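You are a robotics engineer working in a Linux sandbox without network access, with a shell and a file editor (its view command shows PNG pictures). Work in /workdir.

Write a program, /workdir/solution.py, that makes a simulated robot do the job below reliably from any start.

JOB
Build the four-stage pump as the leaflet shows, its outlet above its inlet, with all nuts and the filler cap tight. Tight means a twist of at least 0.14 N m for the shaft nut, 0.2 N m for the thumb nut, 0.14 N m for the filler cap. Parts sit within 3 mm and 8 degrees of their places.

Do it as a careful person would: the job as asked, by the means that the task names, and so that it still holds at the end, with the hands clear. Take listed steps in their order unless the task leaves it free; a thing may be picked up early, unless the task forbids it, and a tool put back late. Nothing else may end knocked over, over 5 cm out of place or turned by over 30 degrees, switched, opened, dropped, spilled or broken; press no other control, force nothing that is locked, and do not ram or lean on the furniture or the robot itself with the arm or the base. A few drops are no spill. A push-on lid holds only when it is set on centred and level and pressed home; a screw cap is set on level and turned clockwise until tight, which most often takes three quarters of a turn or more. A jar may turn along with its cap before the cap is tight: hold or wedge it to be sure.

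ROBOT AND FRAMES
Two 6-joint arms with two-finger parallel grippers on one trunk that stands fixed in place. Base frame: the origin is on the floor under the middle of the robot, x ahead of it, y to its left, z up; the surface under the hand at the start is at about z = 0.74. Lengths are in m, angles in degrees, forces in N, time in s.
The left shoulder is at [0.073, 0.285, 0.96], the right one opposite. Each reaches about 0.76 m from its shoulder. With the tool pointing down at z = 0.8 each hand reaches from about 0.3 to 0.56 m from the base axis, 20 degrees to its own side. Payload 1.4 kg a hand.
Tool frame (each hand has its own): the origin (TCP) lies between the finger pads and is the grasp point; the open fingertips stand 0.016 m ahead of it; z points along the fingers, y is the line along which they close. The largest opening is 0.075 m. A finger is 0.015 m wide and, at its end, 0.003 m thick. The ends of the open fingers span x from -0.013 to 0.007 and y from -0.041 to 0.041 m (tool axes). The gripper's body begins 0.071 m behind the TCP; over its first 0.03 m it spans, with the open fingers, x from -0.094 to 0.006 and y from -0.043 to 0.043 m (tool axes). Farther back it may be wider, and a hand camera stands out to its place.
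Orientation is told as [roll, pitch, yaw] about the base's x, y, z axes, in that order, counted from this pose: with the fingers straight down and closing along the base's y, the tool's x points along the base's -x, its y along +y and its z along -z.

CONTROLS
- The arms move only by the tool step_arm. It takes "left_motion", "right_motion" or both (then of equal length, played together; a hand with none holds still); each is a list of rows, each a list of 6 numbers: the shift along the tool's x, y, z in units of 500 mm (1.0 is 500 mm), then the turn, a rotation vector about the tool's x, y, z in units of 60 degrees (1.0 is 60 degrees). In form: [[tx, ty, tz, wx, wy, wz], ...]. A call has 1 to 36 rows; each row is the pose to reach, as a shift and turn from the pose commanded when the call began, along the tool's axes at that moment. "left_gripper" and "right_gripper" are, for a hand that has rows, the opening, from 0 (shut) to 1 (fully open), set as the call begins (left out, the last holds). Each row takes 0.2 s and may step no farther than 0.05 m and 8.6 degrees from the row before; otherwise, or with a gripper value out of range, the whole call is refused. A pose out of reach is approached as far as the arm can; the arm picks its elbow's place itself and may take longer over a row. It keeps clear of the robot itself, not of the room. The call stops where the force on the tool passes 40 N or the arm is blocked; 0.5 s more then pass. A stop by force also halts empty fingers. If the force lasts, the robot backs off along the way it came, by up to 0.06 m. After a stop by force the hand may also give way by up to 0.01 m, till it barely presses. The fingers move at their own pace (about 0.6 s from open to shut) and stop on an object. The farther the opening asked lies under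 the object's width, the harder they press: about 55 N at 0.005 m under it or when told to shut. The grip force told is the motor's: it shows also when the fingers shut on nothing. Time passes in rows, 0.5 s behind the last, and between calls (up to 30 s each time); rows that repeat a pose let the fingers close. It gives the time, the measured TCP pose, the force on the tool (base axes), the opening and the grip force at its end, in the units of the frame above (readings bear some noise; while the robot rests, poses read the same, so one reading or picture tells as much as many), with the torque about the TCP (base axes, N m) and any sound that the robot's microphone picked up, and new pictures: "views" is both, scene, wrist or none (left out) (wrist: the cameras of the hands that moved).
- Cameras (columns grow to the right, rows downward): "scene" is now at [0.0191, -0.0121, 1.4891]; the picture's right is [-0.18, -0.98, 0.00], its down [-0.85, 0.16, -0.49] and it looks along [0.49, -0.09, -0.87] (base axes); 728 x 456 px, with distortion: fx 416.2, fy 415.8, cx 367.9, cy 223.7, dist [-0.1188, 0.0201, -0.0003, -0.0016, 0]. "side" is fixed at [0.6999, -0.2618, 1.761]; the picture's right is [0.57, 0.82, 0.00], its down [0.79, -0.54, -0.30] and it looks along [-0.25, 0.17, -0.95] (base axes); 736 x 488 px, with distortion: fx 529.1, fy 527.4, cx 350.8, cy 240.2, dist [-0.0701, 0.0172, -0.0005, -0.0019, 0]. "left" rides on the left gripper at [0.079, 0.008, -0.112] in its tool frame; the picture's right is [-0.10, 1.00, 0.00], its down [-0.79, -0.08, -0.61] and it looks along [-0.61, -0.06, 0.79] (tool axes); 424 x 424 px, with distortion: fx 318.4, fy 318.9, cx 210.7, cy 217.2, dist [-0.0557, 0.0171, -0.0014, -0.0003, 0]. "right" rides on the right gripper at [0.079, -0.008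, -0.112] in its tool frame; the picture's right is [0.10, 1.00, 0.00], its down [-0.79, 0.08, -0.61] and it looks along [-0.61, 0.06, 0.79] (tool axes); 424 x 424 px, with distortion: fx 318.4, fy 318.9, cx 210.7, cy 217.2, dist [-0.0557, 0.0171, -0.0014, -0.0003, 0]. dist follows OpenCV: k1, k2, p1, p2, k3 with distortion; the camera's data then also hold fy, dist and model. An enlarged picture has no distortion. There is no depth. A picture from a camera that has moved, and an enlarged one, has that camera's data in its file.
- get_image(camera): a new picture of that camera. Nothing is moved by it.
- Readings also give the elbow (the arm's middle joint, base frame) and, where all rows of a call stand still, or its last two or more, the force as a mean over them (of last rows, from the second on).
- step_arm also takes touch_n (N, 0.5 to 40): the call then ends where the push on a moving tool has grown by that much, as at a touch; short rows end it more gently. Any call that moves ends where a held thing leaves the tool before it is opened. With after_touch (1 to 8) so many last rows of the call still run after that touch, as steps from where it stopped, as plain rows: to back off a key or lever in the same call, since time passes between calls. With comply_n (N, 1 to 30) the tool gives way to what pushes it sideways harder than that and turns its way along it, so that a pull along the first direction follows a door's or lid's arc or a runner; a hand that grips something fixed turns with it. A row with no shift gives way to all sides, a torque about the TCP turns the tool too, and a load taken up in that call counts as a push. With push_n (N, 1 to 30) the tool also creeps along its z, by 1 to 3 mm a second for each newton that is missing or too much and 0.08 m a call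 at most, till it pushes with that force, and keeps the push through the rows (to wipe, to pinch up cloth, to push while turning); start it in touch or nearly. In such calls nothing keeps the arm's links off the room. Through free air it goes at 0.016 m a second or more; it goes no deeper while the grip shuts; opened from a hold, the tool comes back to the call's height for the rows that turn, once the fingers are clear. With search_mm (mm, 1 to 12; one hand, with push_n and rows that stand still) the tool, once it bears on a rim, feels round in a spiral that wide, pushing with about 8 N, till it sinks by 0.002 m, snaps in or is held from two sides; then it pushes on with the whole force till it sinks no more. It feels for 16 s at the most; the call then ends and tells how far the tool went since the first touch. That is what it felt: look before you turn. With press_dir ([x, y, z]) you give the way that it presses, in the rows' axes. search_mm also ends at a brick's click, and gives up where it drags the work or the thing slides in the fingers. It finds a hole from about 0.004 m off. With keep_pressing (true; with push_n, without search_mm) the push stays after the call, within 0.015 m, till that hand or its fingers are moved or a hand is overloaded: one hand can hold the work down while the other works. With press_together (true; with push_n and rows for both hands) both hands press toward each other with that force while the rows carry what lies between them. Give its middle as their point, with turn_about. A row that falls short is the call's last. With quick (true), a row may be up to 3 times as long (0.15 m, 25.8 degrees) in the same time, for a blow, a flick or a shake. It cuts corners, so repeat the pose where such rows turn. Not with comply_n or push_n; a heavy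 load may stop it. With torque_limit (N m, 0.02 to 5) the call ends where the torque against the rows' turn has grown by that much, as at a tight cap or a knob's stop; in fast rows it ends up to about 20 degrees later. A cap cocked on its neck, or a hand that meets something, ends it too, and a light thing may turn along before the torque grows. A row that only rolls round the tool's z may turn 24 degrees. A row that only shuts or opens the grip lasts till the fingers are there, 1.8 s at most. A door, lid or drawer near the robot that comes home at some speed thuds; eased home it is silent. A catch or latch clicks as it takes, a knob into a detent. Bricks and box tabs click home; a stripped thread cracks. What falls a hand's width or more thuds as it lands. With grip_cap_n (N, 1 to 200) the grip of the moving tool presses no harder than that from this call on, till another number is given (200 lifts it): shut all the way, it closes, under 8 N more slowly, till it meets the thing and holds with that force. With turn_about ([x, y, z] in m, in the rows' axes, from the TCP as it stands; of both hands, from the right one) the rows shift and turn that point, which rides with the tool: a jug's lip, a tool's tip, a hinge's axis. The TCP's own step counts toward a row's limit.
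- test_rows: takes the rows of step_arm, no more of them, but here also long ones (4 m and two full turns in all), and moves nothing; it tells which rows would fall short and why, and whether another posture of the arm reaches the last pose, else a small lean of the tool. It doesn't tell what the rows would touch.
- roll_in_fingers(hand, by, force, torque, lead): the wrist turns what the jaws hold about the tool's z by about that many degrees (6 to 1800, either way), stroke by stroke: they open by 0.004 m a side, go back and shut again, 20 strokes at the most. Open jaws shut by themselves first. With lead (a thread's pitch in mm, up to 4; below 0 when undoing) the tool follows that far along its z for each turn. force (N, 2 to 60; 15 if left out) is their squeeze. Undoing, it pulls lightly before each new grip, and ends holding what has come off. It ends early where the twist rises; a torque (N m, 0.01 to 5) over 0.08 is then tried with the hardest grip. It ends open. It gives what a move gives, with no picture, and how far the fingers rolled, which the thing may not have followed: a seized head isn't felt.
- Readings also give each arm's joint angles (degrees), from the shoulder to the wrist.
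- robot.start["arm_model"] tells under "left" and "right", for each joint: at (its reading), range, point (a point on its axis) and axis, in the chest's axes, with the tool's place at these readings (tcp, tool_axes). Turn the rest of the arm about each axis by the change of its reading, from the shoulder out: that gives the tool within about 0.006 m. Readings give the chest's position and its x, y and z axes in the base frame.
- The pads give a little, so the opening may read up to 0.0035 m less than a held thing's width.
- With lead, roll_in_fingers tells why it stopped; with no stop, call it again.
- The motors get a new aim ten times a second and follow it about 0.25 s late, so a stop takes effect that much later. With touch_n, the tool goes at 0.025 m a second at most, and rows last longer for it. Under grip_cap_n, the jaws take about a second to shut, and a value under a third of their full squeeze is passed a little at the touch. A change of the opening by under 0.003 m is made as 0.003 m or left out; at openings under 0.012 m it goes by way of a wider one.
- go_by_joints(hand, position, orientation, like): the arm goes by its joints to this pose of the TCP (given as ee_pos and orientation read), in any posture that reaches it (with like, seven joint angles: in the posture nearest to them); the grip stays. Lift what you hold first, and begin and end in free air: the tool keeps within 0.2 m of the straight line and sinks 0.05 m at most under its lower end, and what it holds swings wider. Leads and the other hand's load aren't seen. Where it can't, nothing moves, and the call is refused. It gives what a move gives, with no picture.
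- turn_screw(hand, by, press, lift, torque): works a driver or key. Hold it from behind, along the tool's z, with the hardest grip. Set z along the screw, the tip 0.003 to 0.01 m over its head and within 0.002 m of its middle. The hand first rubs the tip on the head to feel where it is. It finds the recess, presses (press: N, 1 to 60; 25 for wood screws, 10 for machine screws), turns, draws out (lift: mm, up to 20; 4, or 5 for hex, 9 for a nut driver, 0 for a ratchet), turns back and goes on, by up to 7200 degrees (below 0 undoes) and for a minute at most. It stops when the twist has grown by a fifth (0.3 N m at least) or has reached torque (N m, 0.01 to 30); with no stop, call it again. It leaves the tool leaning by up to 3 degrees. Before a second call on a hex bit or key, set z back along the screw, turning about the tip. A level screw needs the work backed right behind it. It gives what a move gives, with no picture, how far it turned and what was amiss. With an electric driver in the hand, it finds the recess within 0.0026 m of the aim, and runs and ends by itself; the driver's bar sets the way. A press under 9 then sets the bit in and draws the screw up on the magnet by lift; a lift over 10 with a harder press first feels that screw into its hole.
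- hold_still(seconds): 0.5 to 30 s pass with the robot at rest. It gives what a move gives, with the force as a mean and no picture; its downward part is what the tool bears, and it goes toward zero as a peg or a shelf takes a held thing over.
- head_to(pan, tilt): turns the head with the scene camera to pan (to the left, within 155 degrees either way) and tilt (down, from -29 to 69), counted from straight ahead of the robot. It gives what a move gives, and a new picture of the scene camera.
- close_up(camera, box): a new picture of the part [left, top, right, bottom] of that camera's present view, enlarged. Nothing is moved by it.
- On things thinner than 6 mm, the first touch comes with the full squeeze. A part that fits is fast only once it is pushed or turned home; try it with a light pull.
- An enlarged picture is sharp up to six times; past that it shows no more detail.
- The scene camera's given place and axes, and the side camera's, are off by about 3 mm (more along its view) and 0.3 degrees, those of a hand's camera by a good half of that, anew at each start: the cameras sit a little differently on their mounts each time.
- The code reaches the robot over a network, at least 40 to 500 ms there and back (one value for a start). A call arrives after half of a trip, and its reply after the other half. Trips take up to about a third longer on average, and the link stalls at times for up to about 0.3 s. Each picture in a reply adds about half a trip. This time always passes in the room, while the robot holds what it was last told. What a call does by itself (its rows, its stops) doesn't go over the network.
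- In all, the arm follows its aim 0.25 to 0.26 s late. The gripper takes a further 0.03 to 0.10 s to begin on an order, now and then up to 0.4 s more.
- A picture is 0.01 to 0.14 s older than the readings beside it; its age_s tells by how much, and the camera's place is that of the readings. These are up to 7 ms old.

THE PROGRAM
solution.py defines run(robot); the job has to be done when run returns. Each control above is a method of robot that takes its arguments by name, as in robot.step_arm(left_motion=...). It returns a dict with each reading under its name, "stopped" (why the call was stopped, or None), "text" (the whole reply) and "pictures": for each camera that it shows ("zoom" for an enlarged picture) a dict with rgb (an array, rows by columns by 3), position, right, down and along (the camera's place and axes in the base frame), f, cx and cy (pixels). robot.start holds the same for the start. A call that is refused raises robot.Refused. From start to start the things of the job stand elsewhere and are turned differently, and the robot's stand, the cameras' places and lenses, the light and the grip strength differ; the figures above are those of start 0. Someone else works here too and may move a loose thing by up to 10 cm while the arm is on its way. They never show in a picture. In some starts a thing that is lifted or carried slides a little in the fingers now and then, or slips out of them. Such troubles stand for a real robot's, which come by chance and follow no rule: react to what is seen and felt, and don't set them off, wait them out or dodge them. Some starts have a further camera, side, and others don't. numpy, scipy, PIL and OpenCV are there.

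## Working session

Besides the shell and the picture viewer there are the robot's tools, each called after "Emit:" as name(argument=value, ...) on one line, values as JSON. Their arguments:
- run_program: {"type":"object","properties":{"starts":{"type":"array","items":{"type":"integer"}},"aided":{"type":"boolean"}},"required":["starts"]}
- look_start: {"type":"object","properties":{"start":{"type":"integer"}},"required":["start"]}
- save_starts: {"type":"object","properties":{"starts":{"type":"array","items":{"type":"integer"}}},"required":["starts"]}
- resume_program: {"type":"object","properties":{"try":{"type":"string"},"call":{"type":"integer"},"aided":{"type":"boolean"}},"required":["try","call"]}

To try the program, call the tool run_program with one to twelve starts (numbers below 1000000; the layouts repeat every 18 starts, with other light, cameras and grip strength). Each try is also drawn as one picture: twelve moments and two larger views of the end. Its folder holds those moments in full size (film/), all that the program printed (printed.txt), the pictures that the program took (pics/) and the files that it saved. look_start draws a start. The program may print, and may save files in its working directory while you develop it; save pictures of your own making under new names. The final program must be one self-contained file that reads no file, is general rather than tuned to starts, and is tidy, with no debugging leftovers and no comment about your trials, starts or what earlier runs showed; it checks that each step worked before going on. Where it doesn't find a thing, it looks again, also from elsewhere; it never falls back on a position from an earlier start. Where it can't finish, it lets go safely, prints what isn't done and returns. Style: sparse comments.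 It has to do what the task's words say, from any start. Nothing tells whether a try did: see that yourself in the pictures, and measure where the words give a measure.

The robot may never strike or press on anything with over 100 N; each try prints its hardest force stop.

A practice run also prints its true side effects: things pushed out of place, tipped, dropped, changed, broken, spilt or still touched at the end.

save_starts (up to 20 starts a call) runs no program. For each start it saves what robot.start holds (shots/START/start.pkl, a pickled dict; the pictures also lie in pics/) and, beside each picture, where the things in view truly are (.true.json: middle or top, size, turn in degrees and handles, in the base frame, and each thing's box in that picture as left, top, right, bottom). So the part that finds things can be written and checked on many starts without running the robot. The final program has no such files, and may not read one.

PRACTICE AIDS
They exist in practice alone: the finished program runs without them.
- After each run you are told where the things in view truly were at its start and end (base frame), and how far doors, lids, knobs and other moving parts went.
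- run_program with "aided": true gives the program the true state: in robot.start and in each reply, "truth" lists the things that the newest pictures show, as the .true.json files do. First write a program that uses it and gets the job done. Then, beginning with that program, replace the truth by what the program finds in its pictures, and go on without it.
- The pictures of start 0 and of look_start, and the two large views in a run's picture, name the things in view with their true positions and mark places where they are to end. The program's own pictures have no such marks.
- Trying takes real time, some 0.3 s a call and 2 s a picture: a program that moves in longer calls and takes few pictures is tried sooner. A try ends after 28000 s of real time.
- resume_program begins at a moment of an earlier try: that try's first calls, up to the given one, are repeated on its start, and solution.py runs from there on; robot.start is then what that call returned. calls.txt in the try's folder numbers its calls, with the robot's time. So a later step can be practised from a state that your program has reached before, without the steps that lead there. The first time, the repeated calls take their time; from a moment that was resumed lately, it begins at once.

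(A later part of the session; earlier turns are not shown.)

```bash
cd /workdir; sed -n 345,680p src/h_job.py
```

```text
        raise Trouble("there is no good grip on the %s" % place.name)

    # ------------------------------------------------------------ putting parts on

    def tilt_for(self, arm, place, heading):
        """How far to tip a diffuser back, so that the fingers' roots pass the rods."""
        tilts = np.arange(5.0) if place.name == "diffuser" else np.zeros(1)
        poses = [arm.held.carried(self.bench.at(place.y, place.rest + 0.003), heading, tilt=tilt) for tilt in tilts]
        gap = self.bench.clearance(arm, *map(np.array, zip(*poses)), arm.width + 0.002)
        return tilts[gap.clip(max=0.003).argmax()]

    def line_up(self, arm, place, heading):
        """Brings the held part right over its post; gives the tool's pose for each height, turn and spot."""
        pump, tilt = Fit(self.bench.t, self.bench.R), 0.0

        def pose_at(z, turn=0.0, spot=SPOTS[0]):
            yaw = None if place.yaw is None else bearing(pump.R[:, 0]) + place.yaw + turn
            t = pump.t + pump.R @ [0, place.y, z] + spot @ toward([heading, heading + 90])
            return arm.held.carried(t, heading + turn, yaw, tilt)

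        self.go(arm, arm.angles(*pose_at(place.entry + HOVER)))
        for _ in range(3):
            if not self.see_held(arm):
                raise Trouble("the %s has slid in the fingers" % place.name)
            pump = self.see_pump(arm, place.entry - 0.02)
            tilt = self.tilt_for(arm, place, heading)
            log("tilt", tilt)
            goal = pose_at(place.entry + 0.005)
            if np.linalg.norm((arm.pose()[0] - goal[0]) * LOOSE_HEIGHT) < 0.0011:
                break
            arm.straight(*goal, speed=0.03)
            arm.settle(*goal, weights=LOOSE_HEIGHT)
        return pose_at

    def wiggle(self, arm, pose_at, z, radius, twist):
        """Rubs round in a circle while bearing lightly down."""
        arm.straight(*pose_at(z), speed=0.02, press=1.3)
        path = []
        for angle in np.arange(30, 721, 30):
            size = min(1, angle / 120, (720 - angle) / 120)
            p, R = pose_at(z, twist * size * np.sin(angle * DEG / 2))
            path.append(arm.angles(p + radius * size * toward(angle), R))
        arm.follow(path, speed=0.01, spin=12, press=1.3)

    def lower(self, arm, place, pose_at, goal):
        """Lowers the held part along its post, easing it past what it catches on; gives the height and spot reached."""
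        def height():
            return goal + arm.pose()[0][2] - pose_at(goal)[0][2]

        marks = np.r_[place.entry - np.array([0.003, 0.01, 0.018, 0.026, 0.045]), place.seat + np.array([0.02, 0.01])]
        last = goal - (0.002 if goal < place.rest + 0.001 else 0)
        spot = SPOTS[0]
        for z in sorted(marks[(marks > goal + 0.003) & (marks < place.entry)], reverse=True) + [last]:
            arm.straight(*pose_at(z, spot=spot), speed=0.03)
            log("lower %.1f" % (z * 1e3), (arm.pose()[0] - pose_at(z)[0]) * 1e3)
            for k in range(len(SPOTS) + 2):
                stuck = height()
                if stuck < max(z, goal) + 0.0025:
                    break
                if k in (1, 6):
                    spot = SPOTS[0]
                    self.wiggle(arm, pose_at, stuck, 0.0017 + 0.0003 * k, (3 + k) * (place.name == "impeller"))
                elif k:
                    spot = SPOTS[k - 1 - (k > 6)]
                    arm.straight(*pose_at(stuck + 0.004, spot=spot), speed=0.03)
                    arm.settle(*pose_at(stuck + 0.004, spot=spot), tries=2, weights=LOOSE_HEIGHT)
                arm.straight(*pose_at(min(z, max(z - 0.003, stuck - 0.006)), spot=spot), speed=0.03)
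                log("wiggled" if k in (1, 6) else "hopped" if k else "pushed", (arm.pose()[0] - pose_at(z)[0]) * 1e3)
            if height() > max(z, goal) + 0.0025:
                break
        return height(), spot

    def put_on(self, place):
        self.left_at = None
        plan = self.fetch(place)
        arm = plan.arm
        for _ in range(3):
            pose_at = self.line_up(arm, place, plan.place)
            z, spot = self.lower(arm, place, pose_at, plan.lowest)
            if z < max(place.entry - (0.025 if place.name == "diffuser" else 0.004), plan.lowest + 0.0025):
                break
            arm.straight(*pose_at(place.entry + HOVER), speed=0.04)
        else:
            raise Trouble("the %s does not go onto its post" % place.name)
        if place.torque:
            free = self.planner.turning_room(arm, place, plan.lean)[:plan.cell[1]][::-1]
            turn = min(90, 5 * np.argmin(np.r_[free, False]))
            log("first turn", turn, "z %.1f" % (z * 1e3))
            first_turn = [arm.angles(*pose_at(z - 0.0015, -a, spot)) for a in np.linspace(0, turn, 10)[1:]]
            arm.follow(first_turn, spin=30, torque_limit=place.torque)
        self.left_at = z
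        self.let_go(arm, KINDS[place.name].release)
        return arm

    def inspect(self, arm, place):
        """Height of a part on its post, seen from the front; None if it is not there."""
        heights = np.arange(place.seat, place.entry, 0.005)
        for turn, distance in ((0, 0.2), (25 * arm.side, 0.22)):
            self.view_from(arm, self.bench.at(place.y, place.seat + 0.02), distance, turn, 30)
            for guesses in (heights[:3], heights[3:]):
                z = self.see_on_post(arm, place, guesses)[1] if len(guesses) else None
                if z is not None:
                    return z
        return None

    def press_home(self, arm, place, z, radius):
        """Bears on a hanging part on both sides of its post and rubs it down."""
        size, bench = KINDS[place.name], self.bench
        faces = {"diffuser": (0.03, size.height), "impeller": (0.022, 0.009), "head": (0.036, HEAD.top * MM)}
        width, top = faces.get(place.name, (0.013, size.height))
        headings, leans = self.planner.headings, np.arange(20, 66, 2.5)[:, None]

        def bearing_on(pump, z, heading, lean):
            R = leaning(heading, lean)
            return pump.t + pump.R @ [0, place.y, z + top] - R @ CORNER, R

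        cost = sum(bench.strain(arm, *bearing_on(bench, height, headings, leans), width, least=-0.002)
                   for height in (z, place.seat))
        i, k = np.unravel_index((cost + (HEADINGS / 30) ** 2 + leans / 40).argmin(), cost.shape)
        if not np.isfinite(cost[i, k]):
            raise Trouble("the %s hangs out of reach" % place.name)
        self.go(arm, arm.angles(*bearing_on(bench, z + 0.012, headings[k], leans[i, 0])), grip=width + 0.012)
        pump = self.see_pump(arm, z + 0.04)

        def pose_at(z, turn=0.0):
            return bearing_on(pump, z, headings[k] + turn, leans[i, 0])

        arm.settle(*pose_at(z + 0.004), within=0.001)
        arm.grip(width)
        self.wiggle(arm, pose_at, z, radius, 10 * (place.name == "impeller"))
        arm.straight(*pose_at(max(place.seat - 0.002, z - 0.008)), speed=0.02)
        arm.straight(*pose_at(z + 0.01), speed=0.05, grip=width + 0.012)

    # ------------------------------------------------------------ screwing

    def straddle(self, at_hand, place, z, span=150.0):
        """Brings the open fingers round a nut at the start of a stroke, finding its post on the way there."""
        arm, lean, first, last = self.planner.strokes(place, at_hand, span)
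        log("strokes", arm.hand, lean, first, last)
        stroke = Stroke(arm, place, lean, first, last, self.bench.at(place.y, place.seat))
        for other in self.arms:
            if other is not arm:
                self.park(other)
        for k, heading in enumerate(stroke.headings):
            if k:
                stroke.swing(z + 0.02, stroke.headings[k - 1], heading)
            else:
                self.go(arm, arm.nearest(*stroke.pose(z + 0.02, heading)), grip=stroke.size.opening)
            if np.linalg.norm(arm.pose()[0] - stroke.pose(z + 0.02, heading)[0]) > 0.012:
                raise Trouble("the hand does not get over the %s" % place.name)
            pump = self.see_pump(arm, min(z, 0.17))
            stroke.posts[k] = pump.t + pump.R @ [0, place.y, place.seat]
        arm.straight(*stroke.pose(z, first), speed=0.04)
        return stroke

    def turn_down(self, at_hand, place, z, until=None):
        """Turns a nut down till it stops the hand, or by counting its turns to a height; gives the arm."""
        stroke = self.straddle(at_hand, place, z)
        arm, first, last = stroke.arm, stroke.first, stroke.last
        stops, turned, unseen, sightings = 0, 0.0, np.inf, []
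        while turned < 720 + 1.5 * 360 * (place.rest - place.seat) / PITCH:
            if unseen > 500:
                pump, seen = self.see_on_post(arm, place, [z])
                stroke.posts[2], unseen = (stroke.posts[2] + pump.t + pump.R @ [0, place.y, place.seat]) / 2, 0.0
                if seen and until is None:
                    sinking = all(seen < height - 0.001 for when, height in sightings if turned - when > 1000)
                    if not sinking:
                        log("STALLED", seen)
                        break
                    sightings.append((turned, seen))
                    z = max(seen, z - 0.001)
            end = last if until is None else max(last, first - (z - until) / PITCH * 360)
            if end > first - 15:
                break
            stroke.clasp()
            spin = 40 if z > place.seat + 0.0012 else 25
            free = stroke.swing(z - 0.002, first, end, spin=spin, torque_limit=place.torque)
            heading = bearing(-arm.pose()[1][:, 0])
            log("stroke z %.1f" % (z * 1e3), "to %.0f" % heading, free, (arm.pose()[0] - stroke.pose(z, heading)[0]) * 1e3, arm.twist)
            turned, unseen = turned + first - heading, unseen + first - heading
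            z = max(z - (first - heading) / 360 * PITCH, place.seat)
            arm.grip(stroke.size.opening)
            stops = 0 if free else stops + 1
            if stops > 1 and first - heading < 30 or stops > 4 or end > last:
                break
            stroke.swing(z, heading, first, spin=42)
        return arm

    def tighten(self, at_hand, place):
        """Twists a seated nut in short steps till it has taken its torque in two strokes running; gives the arm."""
        stroke = self.straddle(at_hand, place, place.seat, span=48.0)
        arm, taken = stroke.arm, 0
        for _ in range(14):
            stroke.clasp()
            twists = []
            for heading in np.linspace(stroke.first, stroke.last, 9)[1:]:
                arm.follow(arm.angles(*stroke.pose(place.seat - 0.001, heading)), spin=20)
                twists.append(arm.twist)
            log("wring", place.name, np.array(twists), (arm.pose()[0] - stroke.pose(place.seat, heading)[0]) * 1e3)
            arm.grip(stroke.size.opening)
            taken = taken + 1 if max(twists) > place.tight + JOINT_FRICTION else 0
            if taken == 2:
                return arm
            stroke.swing(place.seat, stroke.last, stroke.first, spin=42)
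        raise Trouble("the %s does not get tight" % place.name)

    def screw_down(self, arm, place, z):
        """The head would tip under one tight thumb nut, so the first only comes near its seat till the second is on."""
        for _ in range(3):
            until = place.seat + 0.002 * (z > place.seat + 0.003) if place is THUMB_NUTS[0] else None
            arm = self.turn_down(arm, place, z, until)
            z = self.inspect(arm, place)
            if z is None or z < place.seat + 0.0013:
                break
        if z is None or z > place.seat + 0.0013:
            raise Trouble("the %s is not screwed home" % place.name)
        if place not in THUMB_NUTS:
            self.tighten(arm, place)
        elif place is THUMB_NUTS[1]:
            for nut in THUMB_NUTS + THUMB_NUTS[:1]:
                arm = self.tighten(arm, nut)

    # ------------------------------------------------------------ the whole job

    def prepare(self):
        for arm in self.arms:
            arm.jump(arm.home)
        self.bench = find_pump(self.head)
        self.planner = Planner(self.bench, self.arms)
        Survey(self.bench, self.head)
        for arm in self.arms:
            self.calibrate(arm)

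    def recover(self):
        for arm in self.arms:
            if arm.held:
                self.put_aside(arm)
            arm.grip(min(arm.width + 0.012, 0.075))
            self.park(arm)

    def seat(self, arm, place):
        """Sees to it that the part is all the way down its post; gives its height."""
        for radius in (0.002, 0.003, 0.004, 0.005, 0.003):
            z = self.inspect(arm, place)
            if z is None:
                raise Trouble("the %s is not on its post" % place.name)
            if z < place.rest + (0.0025 if place.torque else 0.0013):
                return z
            self.press_home(arm, place, z, radius)
        raise Trouble("the %s does not go all the way down" % place.name)

    def is_on_post(self, arm, place):
        """Whether a part has got onto this place's post: it is seen there, or was let go there and is missing."""
        unfitted = [later.name for later in STEPS[self.done:]].count(place.name)
        Survey(self.bench, self.head)
        if len(self.bench.parts(place.name)) >= unfitted:
            return False
        if self.inspect(arm, place) is not None:
            return True
        if self.left_at is None:
            return False
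        try:
            self.find(place.name, unfitted)
            return False
        except Trouble:
            self.press_home(arm, place, self.left_at, 0.004)
            return True

    def install(self, place):
        arm = self.nearest_arm(self.bench.t)
        self.planner.start_afresh()
        for attempt in range(8):
            try:
                if attempt:
                    self.recover()
                if not (attempt and self.is_on_post(arm, place)):
                    arm = self.put_on(place)
                z = self.seat(arm, place)
                if place.torque:
                    self.screw_down(arm, place, z)
                self.bench.built.append(Part(place.name, self.bench.at(place.y, place.seat), self.bench.R))
                return
            except self.mishaps as trouble:
                log("TROUBLE", trouble)
                checkpoint("t%d.%d" % (self.done, attempt), self)
                print("Setback with the %s: %s." % (place.name, trouble))
                reason = trouble
                if isinstance(trouble, Lost):
                    self.bench.lost.add(place.name)
                self.planner.shun_last()
        raise Trouble(reason)

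    def build(self):
        for place in STEPS[self.done:]:
            checkpoint(self.done, self)
            self.install(place)
            self.done += 1

    def withdraw(self):
        """Sets down what is held and takes both hands clear."""
        for _ in range(3):
            with suppress(*self.mishaps):
                return self.recover()
        print("The hands could not be taken clear.")

    def stands_true(self):
        """Whether the pump still stands in its fixture as it did."""
        bench = self.bench
        view = self.head.look(box_points(bench.at(0, 0.09), [0.07, 0.09, 0.11]))
        fit = search_model(view, bench.edges(), bench.t, bench.R, slack(1, 1))
        shift = fit.t + 0.18 * fit.R[:, 2] - bench.at(0, 0.18)
        log("stands", "%.2f" % fit.score, shift * 1e3)
        return fit.score > 0.3 and np.linalg.norm(shift) < 0.005


def run(robot):
    job = Job(robot)
    try:
        job.prepare()
        job.build()
    except Exception as trouble:
        print("Stopped: %s. Not done: %s." % (trouble, ", ".join(place.name for place in STEPS[job.done:])))
    if job.bench:
        job.withdraw()
        if not job.stands_true():
            print("The pump does not stand true in its fixture.")
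```

```bash
cd /workdir; python3 dev/final.py && cp solution.py bak/final_057.py && rm -rf bak/src_057 && cp -r src bak/src_057; grep -n "open(\|pickle\|truth\|print(" solution.py; grep -n "#" solution.py | cut -c1-150; head -30 solution.py; ls runs | sed 's/.*start//' | sort -n | uniq | tail -20 | tr '\n' ' '
```

```text
lines 2150 long []
unused top ['run']
attrs stored not read set()
keywords not read set()
unused in finger_edges {'eye'}
1375:    def footprint(self, block, grow):
1416:            floor = self.footprint(block, -5)
1417:            covered &= ~self.footprint(block, 2)
1453:            self.seen &= ~chart.footprint(block, 2)
2112:                print("Setback with the %s: %s." % (place.name, trouble))
2129:        print("The hands could not be taken clear.")
2146:        print("Stopped: %s. Not done: %s." % (trouble, ", ".join(place.name for place in STEPS[job.done:])))
2150:            print("The pump does not stand true in its fixture.")
151:# ---------------------------------------------------------------- pictures and edge models
217:# An edge model has one row a point: place, tangent, outward direction, channel, sign of the step outward.
410:# ---------------------------------------------------------------- shapes, in mm
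415:# A finger along its length (tool z): its thickness and its far edge (tool x); the near edge is straight.
422:# Pump frame: origin on the table under the shaft, x away from the robot.
439:# Turned parts: rims as (radius, height, the half that shows), walls as (radius, low, high), knurl as (lobes, depth).
455:# The rims that show from below, where they differ from those above.
624:# ---------------------------------------------------------------- the arms
649:    # Joint offsets, sag, shift and turn of the arm's base, shift and turn of the tool.
869:# ---------------------------------------------------------------- what stands where
1094:# ---------------------------------------------------------------- the steps and how to reach them
1118:# Leans at which a toppled part may be taken and set down again.
1298:# ---------------------------------------------------------------- surveying the table
1513:# ---------------------------------------------------------------- the job
1517:# Where to try a part on its post, ahead and aside. A push makes the soft hand slide ahead, so most fall short.
1557:    # ------------------------------------------------------------ getting about
1611:    # ------------------------------------------------------------ looking
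1717:    # ------------------------------------------------------------ handling
1839:    # ------------------------------------------------------------ putting parts on
1966:    # ------------------------------------------------------------ screwing
2051:    # ------------------------------------------------------------ the whole job
"""Builds the four-stage pump with two arms, guided by the head and hand cameras."""
from contextlib import suppress
from functools import lru_cache
from types import SimpleNamespace

import cv2
import numpy as np
from scipy import ndimage
from scipy.spatial.transform import Rotation

UP = np.array([0.0, 0.0, 1.0])
FLIP = np.diag([-1.0, 1.0, -1.0])
EYE = np.eye(3)
DEG = np.pi / 180


class Trouble(Exception):
    """A step did not work out."""


class Lost(Trouble):
    """A part is out of the hand or out of sight, and may have toppled."""


def unit(v):
    return v / np.linalg.norm(v, axis=-1, keepdims=True)


def wrap(a, period=360.0):
    return (a + period / 2) % period - period / 2
359 361 368 369 377 386 395 400 401 402 403 404 405 406 410 413 415 416 417 420 
```

Emit:
run_program(starts=[433,440,441,446,449,432,434,437,439,442,443,445])

```text
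start 433: the program ran to its end; ended at 2410 s after 1525 calls; force stops 0; side effects: none; picture: runs/057_start433/film.png
truly, at the start (base frame, m): shaft seal middle [0.391, -0.18, 0.749], turned -85.0 degrees; impeller middle [0.568, -0.205, 0.746], turned -156.0 degrees; shaft sleeve middle [0.396, -0.233, 0.75], turned -85.0 degrees; diffuser middle [0.389, 0.383, 0.754], turned -40.0 degrees; impeller middle [0.604, -0.007, 0.746], turned 23.0 degrees; shaft sleeve middle [0.4, -0.286, 0.75], turned -85.0 degrees; diffuser middle [0.481, 0.247, 0.754], turned -103.0 degrees; impeller middle [0.358, -0.023, 0.746], turned 153.0 degrees; shaft sleeve middle [0.405, -0.339, 0.75], turned -85.0 degrees; diffuser middle [0.601, 0.207, 0.754], turned 73.0 degrees; impeller middle [0.622, -0.303, 0.746], turned 113.0 degrees; diffuser middle [0.541, 0.411, 0.754], turned -68.0 degrees; outlet head middle [0.356, 0.223, 0.76], turned -126.0 degrees; rod collar middle [0.336, -0.185, 0.748], turned -85.0 degrees; rod collar middle [0.341, -0.238, 0.748], turned -85.0 degrees; shaft nut middle [0.409, -0.392, 0.751], turned -85.0 degrees
truly, at the end (base frame, m): shaft seal middle [0.49, 0.0, 0.791], turned -107.0 degrees; impeller middle [0.49, 0.0, 0.851], turned -157.0 degrees; shaft sleeve middle [0.49, 0.0, 0.839], turned -96.0 degrees; diffuser middle [0.49, -0.001, 0.854], turned -58.0 degrees; impeller middle [0.49, 0.0, 0.875], turned -37.0 degrees; shaft sleeve middle [0.49, 0.0, 0.815], turned -92.0 degrees; diffuser middle [0.49, 0.0, 0.806], turned -89.0 degrees; impeller middle [0.49, 0.0, 0.803], turned 89.0 degrees; shaft sleeve middle [0.49, 0.0, 0.863], turned -76.0 degrees; diffuser middle [0.49, -0.001, 0.83], turned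 81.0 degrees; impeller middle [0.49, 0.0, 0.827], turned 87.0 degrees; diffuser middle [0.49, 0.0, 0.878], turned -143.0 degrees; outlet head middle [0.482, 0.0, 0.908], turned -92.0 degrees; rod collar middle [0.492, 0.05, 0.916], turned -37.0 degrees; rod collar middle [0.489, -0.05, 0.916], turned -103.0 degrees; shaft nut middle [0.49, 0.0, 0.888], turned -99.0 degrees
Setback with the impeller: the impeller is not where it was.

start 440: the program ran to its end; ended at 2539 s after 1542 calls; force stops 0; side effects: none; picture: runs/057_start440/film.png
truly, at the start (base frame, m): shaft seal middle [0.527, -0.122, 0.749], turned -93.0 degrees; impeller middle [0.685, -0.139, 0.746], turned 148.0 degrees; shaft sleeve middle [0.523, -0.175, 0.75], turned -93.0 degrees; diffuser middle [0.659, 0.218, 0.754], turned -31.0 degrees; impeller middle [0.618, -0.243, 0.746], turned -174.0 degrees; shaft sleeve middle [0.52, -0.228, 0.75], turned -93.0 degrees; diffuser middle [0.429, 0.116, 0.754], turned -5.0 degrees; impeller middle [0.481, -0.027, 0.746], turned 123.0 degrees; shaft sleeve middle [0.517, -0.281, 0.75], turned -93.0 degrees; diffuser middle [0.573, 0.336, 0.754], turned -47.0 degrees; impeller middle [0.737, -0.278, 0.746], turned -41.0 degrees; diffuser middle [0.712, 0.402, 0.754], turned -122.0 degrees; outlet head middle [0.459, 0.295, 0.76], turned -73.0 degrees; rod collar middle [0.472, -0.119, 0.748], turned -93.0 degrees; rod collar middle [0.469, -0.172, 0.748], turned -93.0 degrees; shaft nut middle [0.514, -0.334, 0.751], turned -93.0 degrees
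truly, at the end (base frame, m): shaft seal middle [0.59, 0.05, 0.791], turned -55.0 degrees; impeller middle [0.59, 0.05, 0.875], turned -157.0 degrees; shaft sleeve middle [0.59, 0.05, 0.815], turned -55.0 degrees; diffuser middle [0.59, 0.051, 0.854], turned -38.0 degrees; impeller middle [0.59, 0.05, 0.827], turned -92.0 degrees; shaft sleeve middle [0.59, 0.05, 0.863], turned -87.0 degrees; diffuser middle [0.59, 0.05, 0.806], turned 18.0 degrees; impeller middle [0.59, 0.05, 0.803], turned 149.0 degrees; shaft sleeve middle [0.59, 0.05, 0.839], turned -80.0 degrees; diffuser middle [0.59, 0.051, 0.83], turned -49.0 degrees; impeller middle [0.59, 0.05, 0.851], turned -32.0 degrees; diffuser middle [0.59, 0.05, 0.878], turned -134.0 degrees; outlet head middle [0.582, 0.05, 0.908], turned -92.0 degrees; rod collar middle [0.592, 0.1, 0.916], turned -58.0 degrees; rod collar middle [0.589, 0.0, 0.916], turned -93.0 degrees; shaft nut middle [0.59, 0.05, 0.888], turned -139.0 degrees

start 441: the program ran to its end; ended at 2430 s after 1367 calls; force stops 0; side effects: none; picture: runs/057_start441/film.png
truly, at the start (base frame, m): shaft seal middle [0.481, -0.108, 0.749], turned -82.0 degrees; impeller middle [0.629, -0.137, 0.746], turned -109.0 degrees; shaft sleeve middle [0.489, -0.16, 0.75], turned -82.0 degrees; diffuser middle [0.494, 0.224, 0.754], turned -47.0 degrees; impeller middle [0.425, 0.001, 0.746], turned 96.0 degrees; shaft sleeve middle [0.496, -0.212, 0.75], turned -82.0 degrees; diffuser middle [0.656, 0.222, 0.754], turned -166.0 degrees; impeller middle [0.656, 0.049, 0.746], turned 123.0 degrees; shaft sleeve middle [0.504, -0.265, 0.75], turned -82.0 degrees; diffuser middle [0.387, 0.09, 0.754], turned 119.0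 degrees; impeller middle [0.663, -0.252, 0.746], turned -63.0 degrees; diffuser middle [0.761, 0.316, 0.754], turned 72.0 degrees; outlet head middle [0.491, 0.356, 0.76], turned 63.0 degrees; rod collar middle [0.427, -0.115, 0.748], turned -82.0 degrees; rod collar middle [0.434, -0.168, 0.748], turned -82.0 degrees; shaft nut middle [0.512, -0.317, 0.751], turned -82.0 degrees
truly, at the end (base frame, m): shaft seal middle [0.54, 0.05, 0.791], turned -52.0 degrees; impeller middle [0.54, 0.05, 0.827], turned -34.0 degrees; shaft sleeve middle [0.54, 0.05, 0.815], turned -46.0 degrees; diffuser middle [0.54, 0.05, 0.806], turned -37.0 degrees; impeller middle [0.54, 0.05, 0.803], turned 147.0 degrees; shaft sleeve middle [0.54, 0.05, 0.863], turned -86.0 degrees; diffuser middle [0.54, 0.05, 0.854], turned -163.0 degrees; impeller middle [0.54, 0.05, 0.875], turned -157.0 degrees; shaft sleeve middle [0.54, 0.05, 0.839], turned -82.0 degrees; diffuser middle [0.541, 0.05, 0.83], turned 153.0 degrees; impeller middle [0.54, 0.05, 0.851], turned 25.0 degrees; diffuser middle [0.541, 0.05, 0.878], turned 71.0 degrees; outlet head middle [0.532, 0.05, 0.908], turned -92.0 degrees; rod collar middle [0.542, 0.1, 0.916], turned -44.0 degrees; rod collar middle [0.539, 0.0, 0.916], turned -91.0 degrees; shaft nut middle [0.54, 0.05, 0.888], turned -119.0 degrees

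start 446: the program ran to its end; ended at 2356 s after 1439 calls; force stops 0; side effects: none; picture: runs/057_start446/film.png
truly, at the start (base frame, m): shaft seal middle [0.437, -0.165, 0.749], turned -84.0 degrees; impeller middle [0.404, -0.063, 0.746], turned 7.0 degrees; shaft sleeve middle [0.442, -0.218, 0.75], turned -84.0 degrees; diffuser middle [0.409, 0.282, 0.754], turned -31.0 degrees; impeller middle [0.743, -0.341, 0.746], turned 42.0 degrees; shaft sleeve middle [0.447, -0.27, 0.75], turned -84.0 degrees; diffuser middle [0.6, 0.28, 0.754], turned 115.0 degrees; impeller middle [0.566, -0.273, 0.746], turned 52.0 degrees; shaft sleeve middle [0.453, -0.323, 0.75], turned -84.0 degrees; diffuser middle [0.537, 0.175, 0.754], turned 7.0 degrees; impeller middle [0.723, -0.232, 0.746], turned -19.0 degrees; diffuser middle [0.731, 0.32, 0.754], turned 1.0 degrees; outlet head middle [0.376, 0.136, 0.76], turned -45.0 degrees; rod collar middle [0.382, -0.171, 0.748], turned -84.0 degrees; rod collar middle [0.387, -0.223, 0.748], turned -84.0 degrees; shaft nut middle [0.458, -0.376, 0.751], turned -84.0 degrees
truly, at the end (base frame, m): shaft seal middle [0.54, 0.0, 0.791], turned -106.0 degrees; impeller middle [0.54, 0.0, 0.803], turned -31.0 degrees; shaft sleeve middle [0.54, 0.0, 0.839], turned -92.0 degrees; diffuser middle [0.54, 0.0, 0.83], turned -27.0 degrees; impeller middle [0.54, 0.0, 0.875], turned 23.0 degrees; shaft sleeve middle [0.54, 0.0, 0.815], turned -87.0 degrees; diffuser middle [0.541, 0.0, 0.854], turned 123.0 degrees; impeller middle [0.54, 0.0, 0.827], turned 26.0 degrees; shaft sleeve middle [0.54, 0.0, 0.863], turned -84.0 degrees; diffuser middle [0.54, 0.0, 0.806], turned 19.0 degrees; impeller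 middle [0.54, 0.0, 0.851], turned -37.0 degrees; diffuser middle [0.541, 0.0, 0.878], turned -1.0 degrees; outlet head middle [0.532, 0.0, 0.908], turned -92.0 degrees; rod collar middle [0.542, 0.05, 0.916], turned -33.0 degrees; rod collar middle [0.539, -0.05, 0.916], turned -89.0 degrees; shaft nut middle [0.54, 0.0, 0.888], turned -108.0 degrees

start 449: the program ran to its end; ended at 2484 s after 1575 calls; force stops 0; side effects: none; picture: runs/057_start449/film.png
truly, at the start (base frame, m): shaft seal middle [0.493, -0.044, 0.749], turned -97.0 degrees; impeller middle [0.686, 0.242, 0.746], turned 64.0 degrees; shaft sleeve middle [0.487, -0.096, 0.75], turned -97.0 degrees; diffuser middle [0.568, 0.287, 0.754], turned -155.0 degrees; impeller middle [0.623, -0.256, 0.746], turned -103.0 degrees; shaft sleeve middle [0.481, -0.149, 0.75], turned -97.0 degrees; diffuser middle [0.457, 0.368, 0.754], turned 43.0 degrees; impeller middle [0.611, -0.135, 0.746], turned 1.0 degrees; shaft sleeve middle [0.475, -0.202, 0.75], turned -97.0 degrees; diffuser middle [0.585, 0.414, 0.754], turned -35.0 degrees; impeller middle [0.757, -0.169, 0.746], turned 155.0 degrees; diffuser middle [0.653, -0.042, 0.754], turned -178.0 degrees; outlet head middle [0.416, 0.101, 0.76], turned -31.0 degrees; rod collar middle [0.439, -0.037, 0.748], turned -97.0 degrees; rod collar middle [0.433, -0.09, 0.748], turned -97.0 degrees; shaft nut middle [0.468, -0.254, 0.751], turned -97.0 degrees
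truly, at the end (base frame, m): shaft seal middle [0.59, 0.1, 0.791], turned -64.0 degrees; impeller middle [0.59, 0.1, 0.851], turned 83.0 degrees; shaft sleeve middle [0.59, 0.1, 0.815], turned -62.0 degrees; diffuser middle [0.59, 0.101, 0.83], turned -156.0 degrees; impeller middle [0.59, 0.1, 0.803], turned -32.0 degrees; shaft sleeve middle [0.59, 0.1, 0.839], turned -66.0 degrees; diffuser middle [0.59, 0.1, 0.806], turned 31.0 degrees; impeller middle [0.59, 0.1, 0.827], turned 87.0 degrees; shaft sleeve middle [0.59, 0.1, 0.863], turned -65.0 degrees; diffuser middle [0.59, 0.101, 0.854], turned -47.0 degrees; impeller middle [0.59, 0.1, 0.875], turned -157.0 degrees; diffuser middle [0.59, 0.101, 0.878], turned -147.0 degrees; outlet head middle [0.582, 0.1, 0.908], turned -92.0 degrees; rod collar middle [0.592, 0.15, 0.916], turned -72.0 degrees; rod collar middle [0.589, 0.05, 0.916], turned -64.0 degrees; shaft nut middle [0.59, 0.1, 0.888], turned -113.0 degrees

start 432: the program ran to its end; ended at 2284 s after 1256 calls; force stops 0; side effects: none; picture: runs/057_start432/film.png
truly, at the start (base frame, m): shaft seal middle [0.38, -0.22, 0.749], turned -79.0 degrees; impeller middle [0.674, -0.286, 0.746], turned -144.0 degrees; shaft sleeve middle [0.39, -0.271, 0.75], turned -79.0 degrees; diffuser middle [0.345, -0.001, 0.754], turned -63.0 degrees; impeller middle [0.548, -0.261, 0.746], turned 38.0 degrees; shaft sleeve middle [0.401, -0.323, 0.75], turned -79.0 degrees; diffuser middle [0.522, 0.19, 0.754], turned 155.0 degrees; impeller middle [0.608, -0.175, 0.746], turned 96.0 degrees; shaft sleeve middle [0.411, -0.375, 0.75], turned -79.0 degrees; diffuser middle [0.513, 0.092, 0.754], turned -82.0 degrees;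 impeller middle [0.589, -0.388, 0.746], turned 178.0 degrees; diffuser middle [0.639, 0.125, 0.754], turned 162.0 degrees; outlet head middle [0.349, 0.169, 0.76], turned -122.0 degrees; rod collar middle [0.326, -0.23, 0.748], turned -79.0 degrees; rod collar middle [0.336, -0.282, 0.748], turned -79.0 degrees; shaft nut middle [0.422, -0.427, 0.751], turned -79.0 degrees
truly, at the end (base frame, m): shaft seal middle [0.49, -0.05, 0.791], turned -95.0 degrees; impeller middle [0.49, -0.05, 0.875], turned -157.0 degrees; shaft sleeve middle [0.49, -0.05, 0.815], turned -87.0 degrees; diffuser middle [0.49, -0.05, 0.806], turned -109.0 degrees; impeller middle [0.49, -0.05, 0.803], turned 88.0 degrees; shaft sleeve middle [0.49, -0.05, 0.839], turned -71.0 degrees; diffuser middle [0.49, -0.051, 0.854], turned 178.0 degrees; impeller middle [0.49, -0.05, 0.851], turned 85.0 degrees; shaft sleeve middle [0.49, -0.05, 0.863], turned -67.0 degrees; diffuser middle [0.489, -0.051, 0.83], turned -126.0 degrees; impeller middle [0.49, -0.05, 0.827], turned -93.0 degrees; diffuser middle [0.49, -0.051, 0.878], turned 176.0 degrees; outlet head middle [0.481, -0.05, 0.908], turned -92.0 degrees; rod collar middle [0.491, 0.0, 0.916], turned -30.0 degrees; rod collar middle [0.488, -0.1, 0.916], turned -88.0 degrees; shaft nut middle [0.49, -0.05, 0.888], turned -102.0 degrees

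start 434: the program ran to its end; ended at 2297 s after 1402 calls; force stops 0; side effects: none; picture: runs/057_start434/film.png
truly, at the start (base frame, m): shaft seal middle [0.392, -0.102, 0.749], turned -97.0 degrees; impeller middle [0.528, -0.309, 0.746], turned 138.0 degrees; shaft sleeve middle [0.386, -0.154, 0.75], turned -97.0 degrees; diffuser middle [0.607, 0.069, 0.754], turned 36.0 degrees; impeller middle [0.58, -0.104, 0.746], turned -177.0 degrees; shaft sleeve middle [0.38, -0.207, 0.75], turned -97.0 degrees; diffuser middle [0.521, 0.368, 0.754], turned -73.0 degrees; impeller middle [0.326, 0.048, 0.746], turned -7.0 degrees; shaft sleeve middle [0.373, -0.26, 0.75], turned -97.0 degrees; diffuser middle [0.749, 0.331, 0.754], turned -72.0 degrees; impeller middle [0.523, -0.233, 0.746], turned 87.0 degrees; diffuser middle [0.592, 0.19, 0.754], turned 82.0 degrees; outlet head middle [0.376, 0.231, 0.76], turned 143.0 degrees; rod collar middle [0.338, -0.095, 0.748], turned -97.0 degrees; rod collar middle [0.331, -0.148, 0.748], turned -97.0 degrees; shaft nut middle [0.367, -0.312, 0.751], turned -97.0 degrees
truly, at the end (base frame, m): shaft seal middle [0.49, 0.05, 0.791], turned -47.0 degrees; impeller middle [0.49, 0.05, 0.875], turned 144.0 degrees; shaft sleeve middle [0.49, 0.05, 0.815], turned -47.0 degrees; diffuser middle [0.49, 0.05, 0.854], turned 84.0 degrees; impeller middle [0.49, 0.05, 0.827], turned 147.0 degrees; shaft sleeve middle [0.49, 0.05, 0.863], turned -103.0 degrees; diffuser middle [0.49, 0.05, 0.806], turned -82.0 degrees; impeller middle [0.49, 0.05, 0.803], turned -33.0 degrees; shaft sleeve middle [0.49, 0.05, 0.839], turned -95.0 degrees; diffuser middle [0.49, 0.05, 0.878], turned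 -70.0 degrees; impeller middle [0.49, 0.05, 0.851], turned 85.0 degrees; diffuser middle [0.49, 0.05, 0.83], turned 98.0 degrees; outlet head middle [0.482, 0.05, 0.908], turned -92.0 degrees; rod collar middle [0.492, 0.1, 0.916], turned -56.0 degrees; rod collar middle [0.489, 0.0, 0.916], turned -52.0 degrees; shaft nut middle [0.49, 0.05, 0.888], turned -120.0 degrees
Setback with the cap: the cap slipped out of the fingers.

start 437: the program ran to its end; ended at 2715 s after 1361 calls; force stops 0; side effects: none; picture: runs/057_start437/film.png
truly, at the start (base frame, m): shaft seal middle [0.381, -0.015, 0.749], turned -85.0 degrees; impeller middle [0.641, 0.141, 0.746], turned 40.0 degrees; shaft sleeve middle [0.386, -0.067, 0.75], turned -85.0 degrees; diffuser middle [0.618, 0.544, 0.754], turned -167.0 degrees; impeller middle [0.564, 0.032, 0.746], turned 5.0 degrees; shaft sleeve middle [0.391, -0.12, 0.75], turned -85.0 degrees; diffuser middle [0.645, 0.43, 0.754], turned 76.0 degrees; impeller middle [0.637, 0.034, 0.746], turned 78.0 degrees; shaft sleeve middle [0.396, -0.173, 0.75], turned -85.0 degrees; diffuser middle [0.446, 0.311, 0.754], turned 5.0 degrees; impeller middle [0.611, -0.045, 0.746], turned 115.0 degrees; diffuser middle [0.394, 0.425, 0.754], turned -60.0 degrees; outlet head middle [0.331, 0.226, 0.76], turned 64.0 degrees; rod collar middle [0.326, -0.02, 0.748], turned -85.0 degrees; rod collar middle [0.331, -0.073, 0.748], turned -85.0 degrees; shaft nut middle [0.401, -0.226, 0.751], turned -85.0 degrees
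truly, at the end (base frame, m): shaft seal middle [0.49, 0.15, 0.791], turned -42.0 degrees; impeller middle [0.49, 0.15, 0.851], turned 85.0 degrees; shaft sleeve middle [0.49, 0.15, 0.815], turned -37.0 degrees; diffuser middle [0.491, 0.15, 0.878], turned 167.0 degrees; impeller middle [0.49, 0.15, 0.827], turned -33.0 degrees; shaft sleeve middle [0.49, 0.15, 0.839], turned -38.0 degrees; diffuser middle [0.491, 0.15, 0.854], turned 58.0 degrees; impeller middle [0.49, 0.15, 0.875], turned 83.0 degrees; shaft sleeve middle [0.49, 0.15, 0.863], turned -36.0 degrees; diffuser middle [0.491, 0.15, 0.806], turned -2.0 degrees; impeller middle [0.49, 0.15, 0.803], turned 148.0 degrees; diffuser middle [0.491, 0.15, 0.83], turned -81.0 degrees; outlet head middle [0.482, 0.15, 0.908], turned -92.0 degrees; rod collar middle [0.492, 0.2, 0.916], turned -43.0 degrees; rod collar middle [0.489, 0.1, 0.916], turned -38.0 degrees; shaft nut middle [0.49, 0.15, 0.888], turned -88.0 degrees
Setback with the impeller: the impeller has slid in the fingers.

start 439: the program ran to its end; ended at 2035 s after 1286 calls; force stops 0; side effects: none; picture: runs/057_start439/film.png
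truly, at the start (base frame, m): shaft seal middle [0.285, -0.036, 0.749], turned -88.0 degrees; impeller middle [0.403, -0.049, 0.746], turned -103.0 degrees; shaft sleeve middle [0.287, -0.088, 0.75], turned -88.0 degrees; diffuser middle [0.525, 0.22, 0.754], turned -175.0 degrees; impeller middle [0.454, -0.204, 0.746], turned -126.0 degrees; shaft sleeve middle [0.289, -0.141, 0.75], turned -88.0 degrees; diffuser middle [0.439, 0.388, 0.754], turned -100.0 degrees; impeller middle [0.487, -0.084, 0.746], turned 0.0 degrees; shaft sleeve middle [0.291, -0.194, 0.75], turned -88.0 degrees; diffuser middle [0.272, 0.468, 0.754], turned -4.0 degrees; impeller middle [0.497, 0.054, 0.746], turned -150.0 degrees; diffuser middle [0.528, 0.388, 0.754], turned -6.0 degrees; outlet head middle [0.223, 0.29, 0.76], turned -37.0 degrees; rod collar middle [0.23, -0.037, 0.748], turned -88.0 degrees; rod collar middle [0.232, -0.09, 0.748], turned -88.0 degrees; shaft nut middle [0.293, -0.247, 0.751], turned -88.0 degrees
truly, at the end (base frame, m): shaft seal middle [0.39, 0.15, 0.791], turned -24.0 degrees; impeller middle [0.39, 0.15, 0.803], turned -152.0 degrees; shaft sleeve middle [0.39, 0.15, 0.815], turned -33.0 degrees; diffuser middle [0.39, 0.15, 0.854], turned 138.0 degrees; impeller middle [0.39, 0.15, 0.875], turned -97.0 degrees; shaft sleeve middle [0.39, 0.15, 0.839], turned -34.0 degrees; diffuser middle [0.391, 0.15, 0.806], turned -116.0 degrees; impeller middle [0.39, 0.15, 0.851], turned 25.0 degrees; shaft sleeve middle [0.39, 0.15, 0.863], turned -30.0 degrees; diffuser middle [0.39, 0.15, 0.878], turned -121.0 degrees; impeller middle [0.39, 0.15, 0.827], turned 147.0 degrees; diffuser middle [0.391, 0.15, 0.83], turned -18.0 degrees; outlet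 head middle [0.382, 0.15, 0.908], turned -92.0 degrees; rod collar middle [0.389, 0.1, 0.916], turned -1.0 degrees; rod collar middle [0.392, 0.2, 0.916], turned -10.0 degrees; shaft nut middle [0.39, 0.15, 0.888], turned -58.0 degrees

start 442: the program ran to its end; ended at 2181 s after 1250 calls; force stops 0; side effects: none; picture: runs/057_start442/film.png
truly, at the start (base frame, m): shaft seal middle [0.388, -0.035, 0.749], turned -91.0 degrees; impeller middle [0.326, 0.212, 0.746], turned 96.0 degrees; shaft sleeve middle [0.386, -0.088, 0.75], turned -91.0 degrees; diffuser middle [0.645, 0.094, 0.754], turned 165.0 degrees; impeller middle [0.502, -0.211, 0.746], turned 143.0 degrees; shaft sleeve middle [0.385, -0.141, 0.75], turned -91.0 degrees; diffuser middle [0.542, 0.234, 0.754], turned -14.0 degrees; impeller middle [0.599, -0.077, 0.746], turned -5.0 degrees; shaft sleeve middle [0.384, -0.194, 0.75], turned -91.0 degrees; diffuser middle [0.651, 0.445, 0.754], turned -73.0 degrees; impeller middle [0.622, -0.226, 0.746], turned -65.0 degrees; diffuser middle [0.535, 0.411, 0.754], turned 122.0 degrees; outlet head middle [0.355, 0.324, 0.76], turned -67.0 degrees; rod collar middle [0.333, -0.034, 0.748], turned -91.0 degrees; rod collar middle [0.331, -0.087, 0.748], turned -91.0 degrees; shaft nut middle [0.382, -0.247, 0.751], turned -91.0 degrees
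truly, at the end (base frame, m): shaft seal middle [0.49, 0.1, 0.791], turned -48.0 degrees; impeller middle [0.49, 0.1, 0.803], turned 28.0 degrees; shaft sleeve middle [0.49, 0.1, 0.815], turned -43.0 degrees; diffuser middle [0.491, 0.1, 0.878], turned 134.0 degrees; impeller middle [0.49, 0.1, 0.875], turned 83.0 degrees; shaft sleeve middle [0.49, 0.1, 0.839], turned -47.0 degrees; diffuser middle [0.491, 0.1, 0.83], turned -13.0 degrees; impeller middle [0.49, 0.1, 0.827], turned -33.0 degrees; shaft sleeve middle [0.49, 0.1, 0.863], turned -47.0 degrees; diffuser middle [0.491, 0.1, 0.854], turned -89.0 degrees; impeller middle [0.49, 0.1, 0.851], turned -97.0 degrees; diffuser middle [0.491, 0.1, 0.806], turned 110.0 degrees; outlet head middle [0.482, 0.1, 0.908], turned -92.0 degrees; rod collar middle [0.492, 0.15, 0.916], turned -50.0 degrees; rod collar middle [0.489, 0.05, 0.916], turned -40.0 degrees; shaft nut middle [0.49, 0.1, 0.888], turned -69.0 degrees

start 443: the program ran to its end; ended at 2623 s after 1320 calls; force stops 0; side effects: none; picture: runs/057_start443/film.png
truly, at the start (base frame, m): shaft seal middle [0.372, -0.155, 0.749], turned -82.0 degrees; impeller middle [0.499, -0.178, 0.746], turned 47.0 degrees; shaft sleeve middle [0.379, -0.208, 0.75], turned -82.0 degrees; diffuser middle [0.467, 0.156, 0.754], turned -7.0 degrees; impeller middle [0.505, -0.286, 0.746], turned 95.0 degrees; shaft sleeve middle [0.387, -0.26, 0.75], turned -82.0 degrees; diffuser middle [0.361, 0.298, 0.754], turned 60.0 degrees; impeller middle [0.572, 0.135, 0.746], turned 63.0 degrees; shaft sleeve middle [0.394, -0.313, 0.75], turned -82.0 degrees; diffuser middle [0.518, 0.244, 0.754], turned -83.0 degrees; impeller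 middle [0.578, -0.173, 0.746], turned 99.0 degrees; diffuser middle [0.529, 0.356, 0.754], turned 144.0 degrees; outlet head middle [0.338, 0.07, 0.76], turned -134.0 degrees; rod collar middle [0.318, -0.162, 0.748], turned -82.0 degrees; rod collar middle [0.325, -0.215, 0.748], turned -82.0 degrees; shaft nut middle [0.401, -0.365, 0.751], turned -82.0 degrees
truly, at the end (base frame, m): shaft seal middle [0.49, 0.0, 0.791], turned -108.0 degrees; impeller middle [0.49, 0.0, 0.851], turned 85.0 degrees; shaft sleeve middle [0.49, 0.0, 0.839], turned -97.0 degrees; diffuser middle [0.49, 0.0, 0.806], turned 11.0 degrees; impeller middle [0.49, 0.0, 0.803], turned 145.0 degrees; shaft sleeve middle [0.49, 0.0, 0.815], turned -94.0 degrees; diffuser middle [0.491, 0.0, 0.878], turned 4.0 degrees; impeller middle [0.49, 0.0, 0.827], turned 85.0 degrees; shaft sleeve middle [0.49, 0.0, 0.863], turned -83.0 degrees; diffuser middle [0.491, 0.0, 0.854], turned -91.0 degrees; impeller middle [0.49, 0.0, 0.875], turned 83.0 degrees; diffuser middle [0.491, 0.0, 0.83], turned 143.0 degrees; outlet head middle [0.482, 0.0, 0.908], turned -92.0 degrees; rod collar middle [0.492, 0.05, 0.916], turned -95.0 degrees; rod collar middle [0.489, -0.05, 0.916], turned -108.0 degrees; shaft nut middle [0.49, 0.0, 0.888], turned -110.0 degrees
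Setback with the collar: the collar is not where it was.
Setback with the cap: the cap slipped out of the fingers.

start 445: the program ran to its end; ended at 2180 s after 1276 calls; force stops 0; side effects: none; picture: runs/057_start445/film.png
truly, at the start (base frame, m): shaft seal middle [0.4, -0.1, 0.749], turned -90.0 degrees; impeller middle [0.658, -0.14, 0.746], turned 11.0 degrees; shaft sleeve middle [0.4, -0.153, 0.75], turned -90.0 degrees; diffuser middle [0.626, 0.016, 0.754], turned 141.0 degrees; impeller middle [0.495, -0.329, 0.746], turned 16.0 degrees; shaft sleeve middle [0.399, -0.206, 0.75], turned -90.0 degrees; diffuser middle [0.6, 0.294, 0.754], turned -113.0 degrees; impeller middle [0.5, -0.105, 0.746], turned -148.0 degrees; shaft sleeve middle [0.399, -0.259, 0.75], turned -90.0 degrees; diffuser middle [0.5, 0.426, 0.754], turned 152.0 degrees; impeller middle [0.559, -0.411, 0.746], turned -104.0 degrees; diffuser middle [0.322, 0.068, 0.754], turned 44.0 degrees; outlet head middle [0.406, 0.253, 0.76], turned -110.0 degrees; rod collar middle [0.345, -0.1, 0.748], turned -90.0 degrees; rod collar middle [0.345, -0.153, 0.748], turned -90.0 degrees; shaft nut middle [0.398, -0.312, 0.751], turned -90.0 degrees
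truly, at the end (base frame, m): shaft seal middle [0.49, 0.05, 0.791], turned -52.0 degrees; impeller middle [0.49, 0.05, 0.803], turned -32.0 degrees; shaft sleeve middle [0.49, 0.05, 0.815], turned -43.0 degrees; diffuser middle [0.491, 0.05, 0.878], turned 105.0 degrees; impeller middle [0.49, 0.05, 0.827], turned 26.0 degrees; shaft sleeve middle [0.49, 0.05, 0.863], turned -100.0 degrees; diffuser middle [0.49, 0.05, 0.854], turned -176.0 degrees; impeller middle [0.49, 0.05, 0.875], turned -157.0 degrees; shaft sleeve middle [0.49, 0.05, 0.839], turned -86.0 degrees; diffuser middle [0.491, 0.05, 0.806], turned 135.0 degrees; impeller middle [0.49, 0.05, 0.851], turned -97.0 degrees; diffuser middle [0.49, 0.05, 0.83], turned 87.0 degrees; outlet head middle [0.482, 0.05, 0.908], turned -92.0 degrees; rod collar middle [0.492, 0.1, 0.916], turned -48.0 degrees; rod collar middle [0.489, 0.0, 0.916], turned -44.0 degrees; shaft nut middle [0.49, 0.05, 0.888], turned -121.0 degrees
```

```bash
cd /workdir; for d in runs/057_*; do echo "$d: $(cat $d/printed.txt | tr '\n' ' ')"; done; cat /tmp/ends.py; python3 /tmp/ends.py '057_*'; cmp solution.py bak/final_057.py && echo same; ls runs/057_start434 runs/057_start434/film; head -5 runs/057_start434/calls.txt; grep -il "thud\|crack" runs/057_*/calls.txt
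```

```text
runs/057_start432: 
runs/057_start433: Setback with the impeller: the impeller is not where it was. 
runs/057_start434: Setback with the cap: the cap slipped out of the fingers. 
runs/057_start437: Setback with the impeller: the impeller has slid in the fingers. 
runs/057_start439: 
runs/057_start440: 
runs/057_start441: 
runs/057_start442: 
runs/057_start443: Setback with the collar: the collar is not where it was. Setback with the cap: the cap slipped out of the fingers. 
runs/057_start445: 
runs/057_start446: 
runs/057_start449: 
import sys,glob,cv2,numpy as np,os
T=[]
for d in sorted(glob.glob('/workdir/runs/'+sys.argv[1])):
    P=sorted(glob.glob(d+'/pics/*zoom.png'),key=lambda p:int(os.path.basename(p).split('_')[0]))
    im=cv2.imread(P[-1]); h,w=im.shape[:2]; im=im[:,w//2-h*3//8:w//2+h*3//8]
    im=cv2.resize(im,(330,440),interpolation=cv2.INTER_AREA); cv2.putText(im,d.split('start')[-1],(5,20),0,.7,(0,0,255),2); T.append(im)
while len(T)%4: T.append(T[0]*0)
cv2.imwrite('/tmp/m.png',np.vstack([np.hstack(T[i:i+4]) for i in range(0,len(T),4)]))
same
runs/057_start434:
calls.txt
film
film.png
pics
printed.txt
solution.py

runs/057_start434/film:
00_0s.png
01_44s.png
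02_119s.png
03_187s.png
04_366s.png
05_559s.png
06_768s.png
07_954s.png
08_1308s.png
09_1612s.png
10_2090s.png
11_2297s.png
1 1.8 s go_by_joints
2 3.5 s go_by_joints
3 4.7 s head_to
4 4.9 s close_up
5 5.2 s close_up
```

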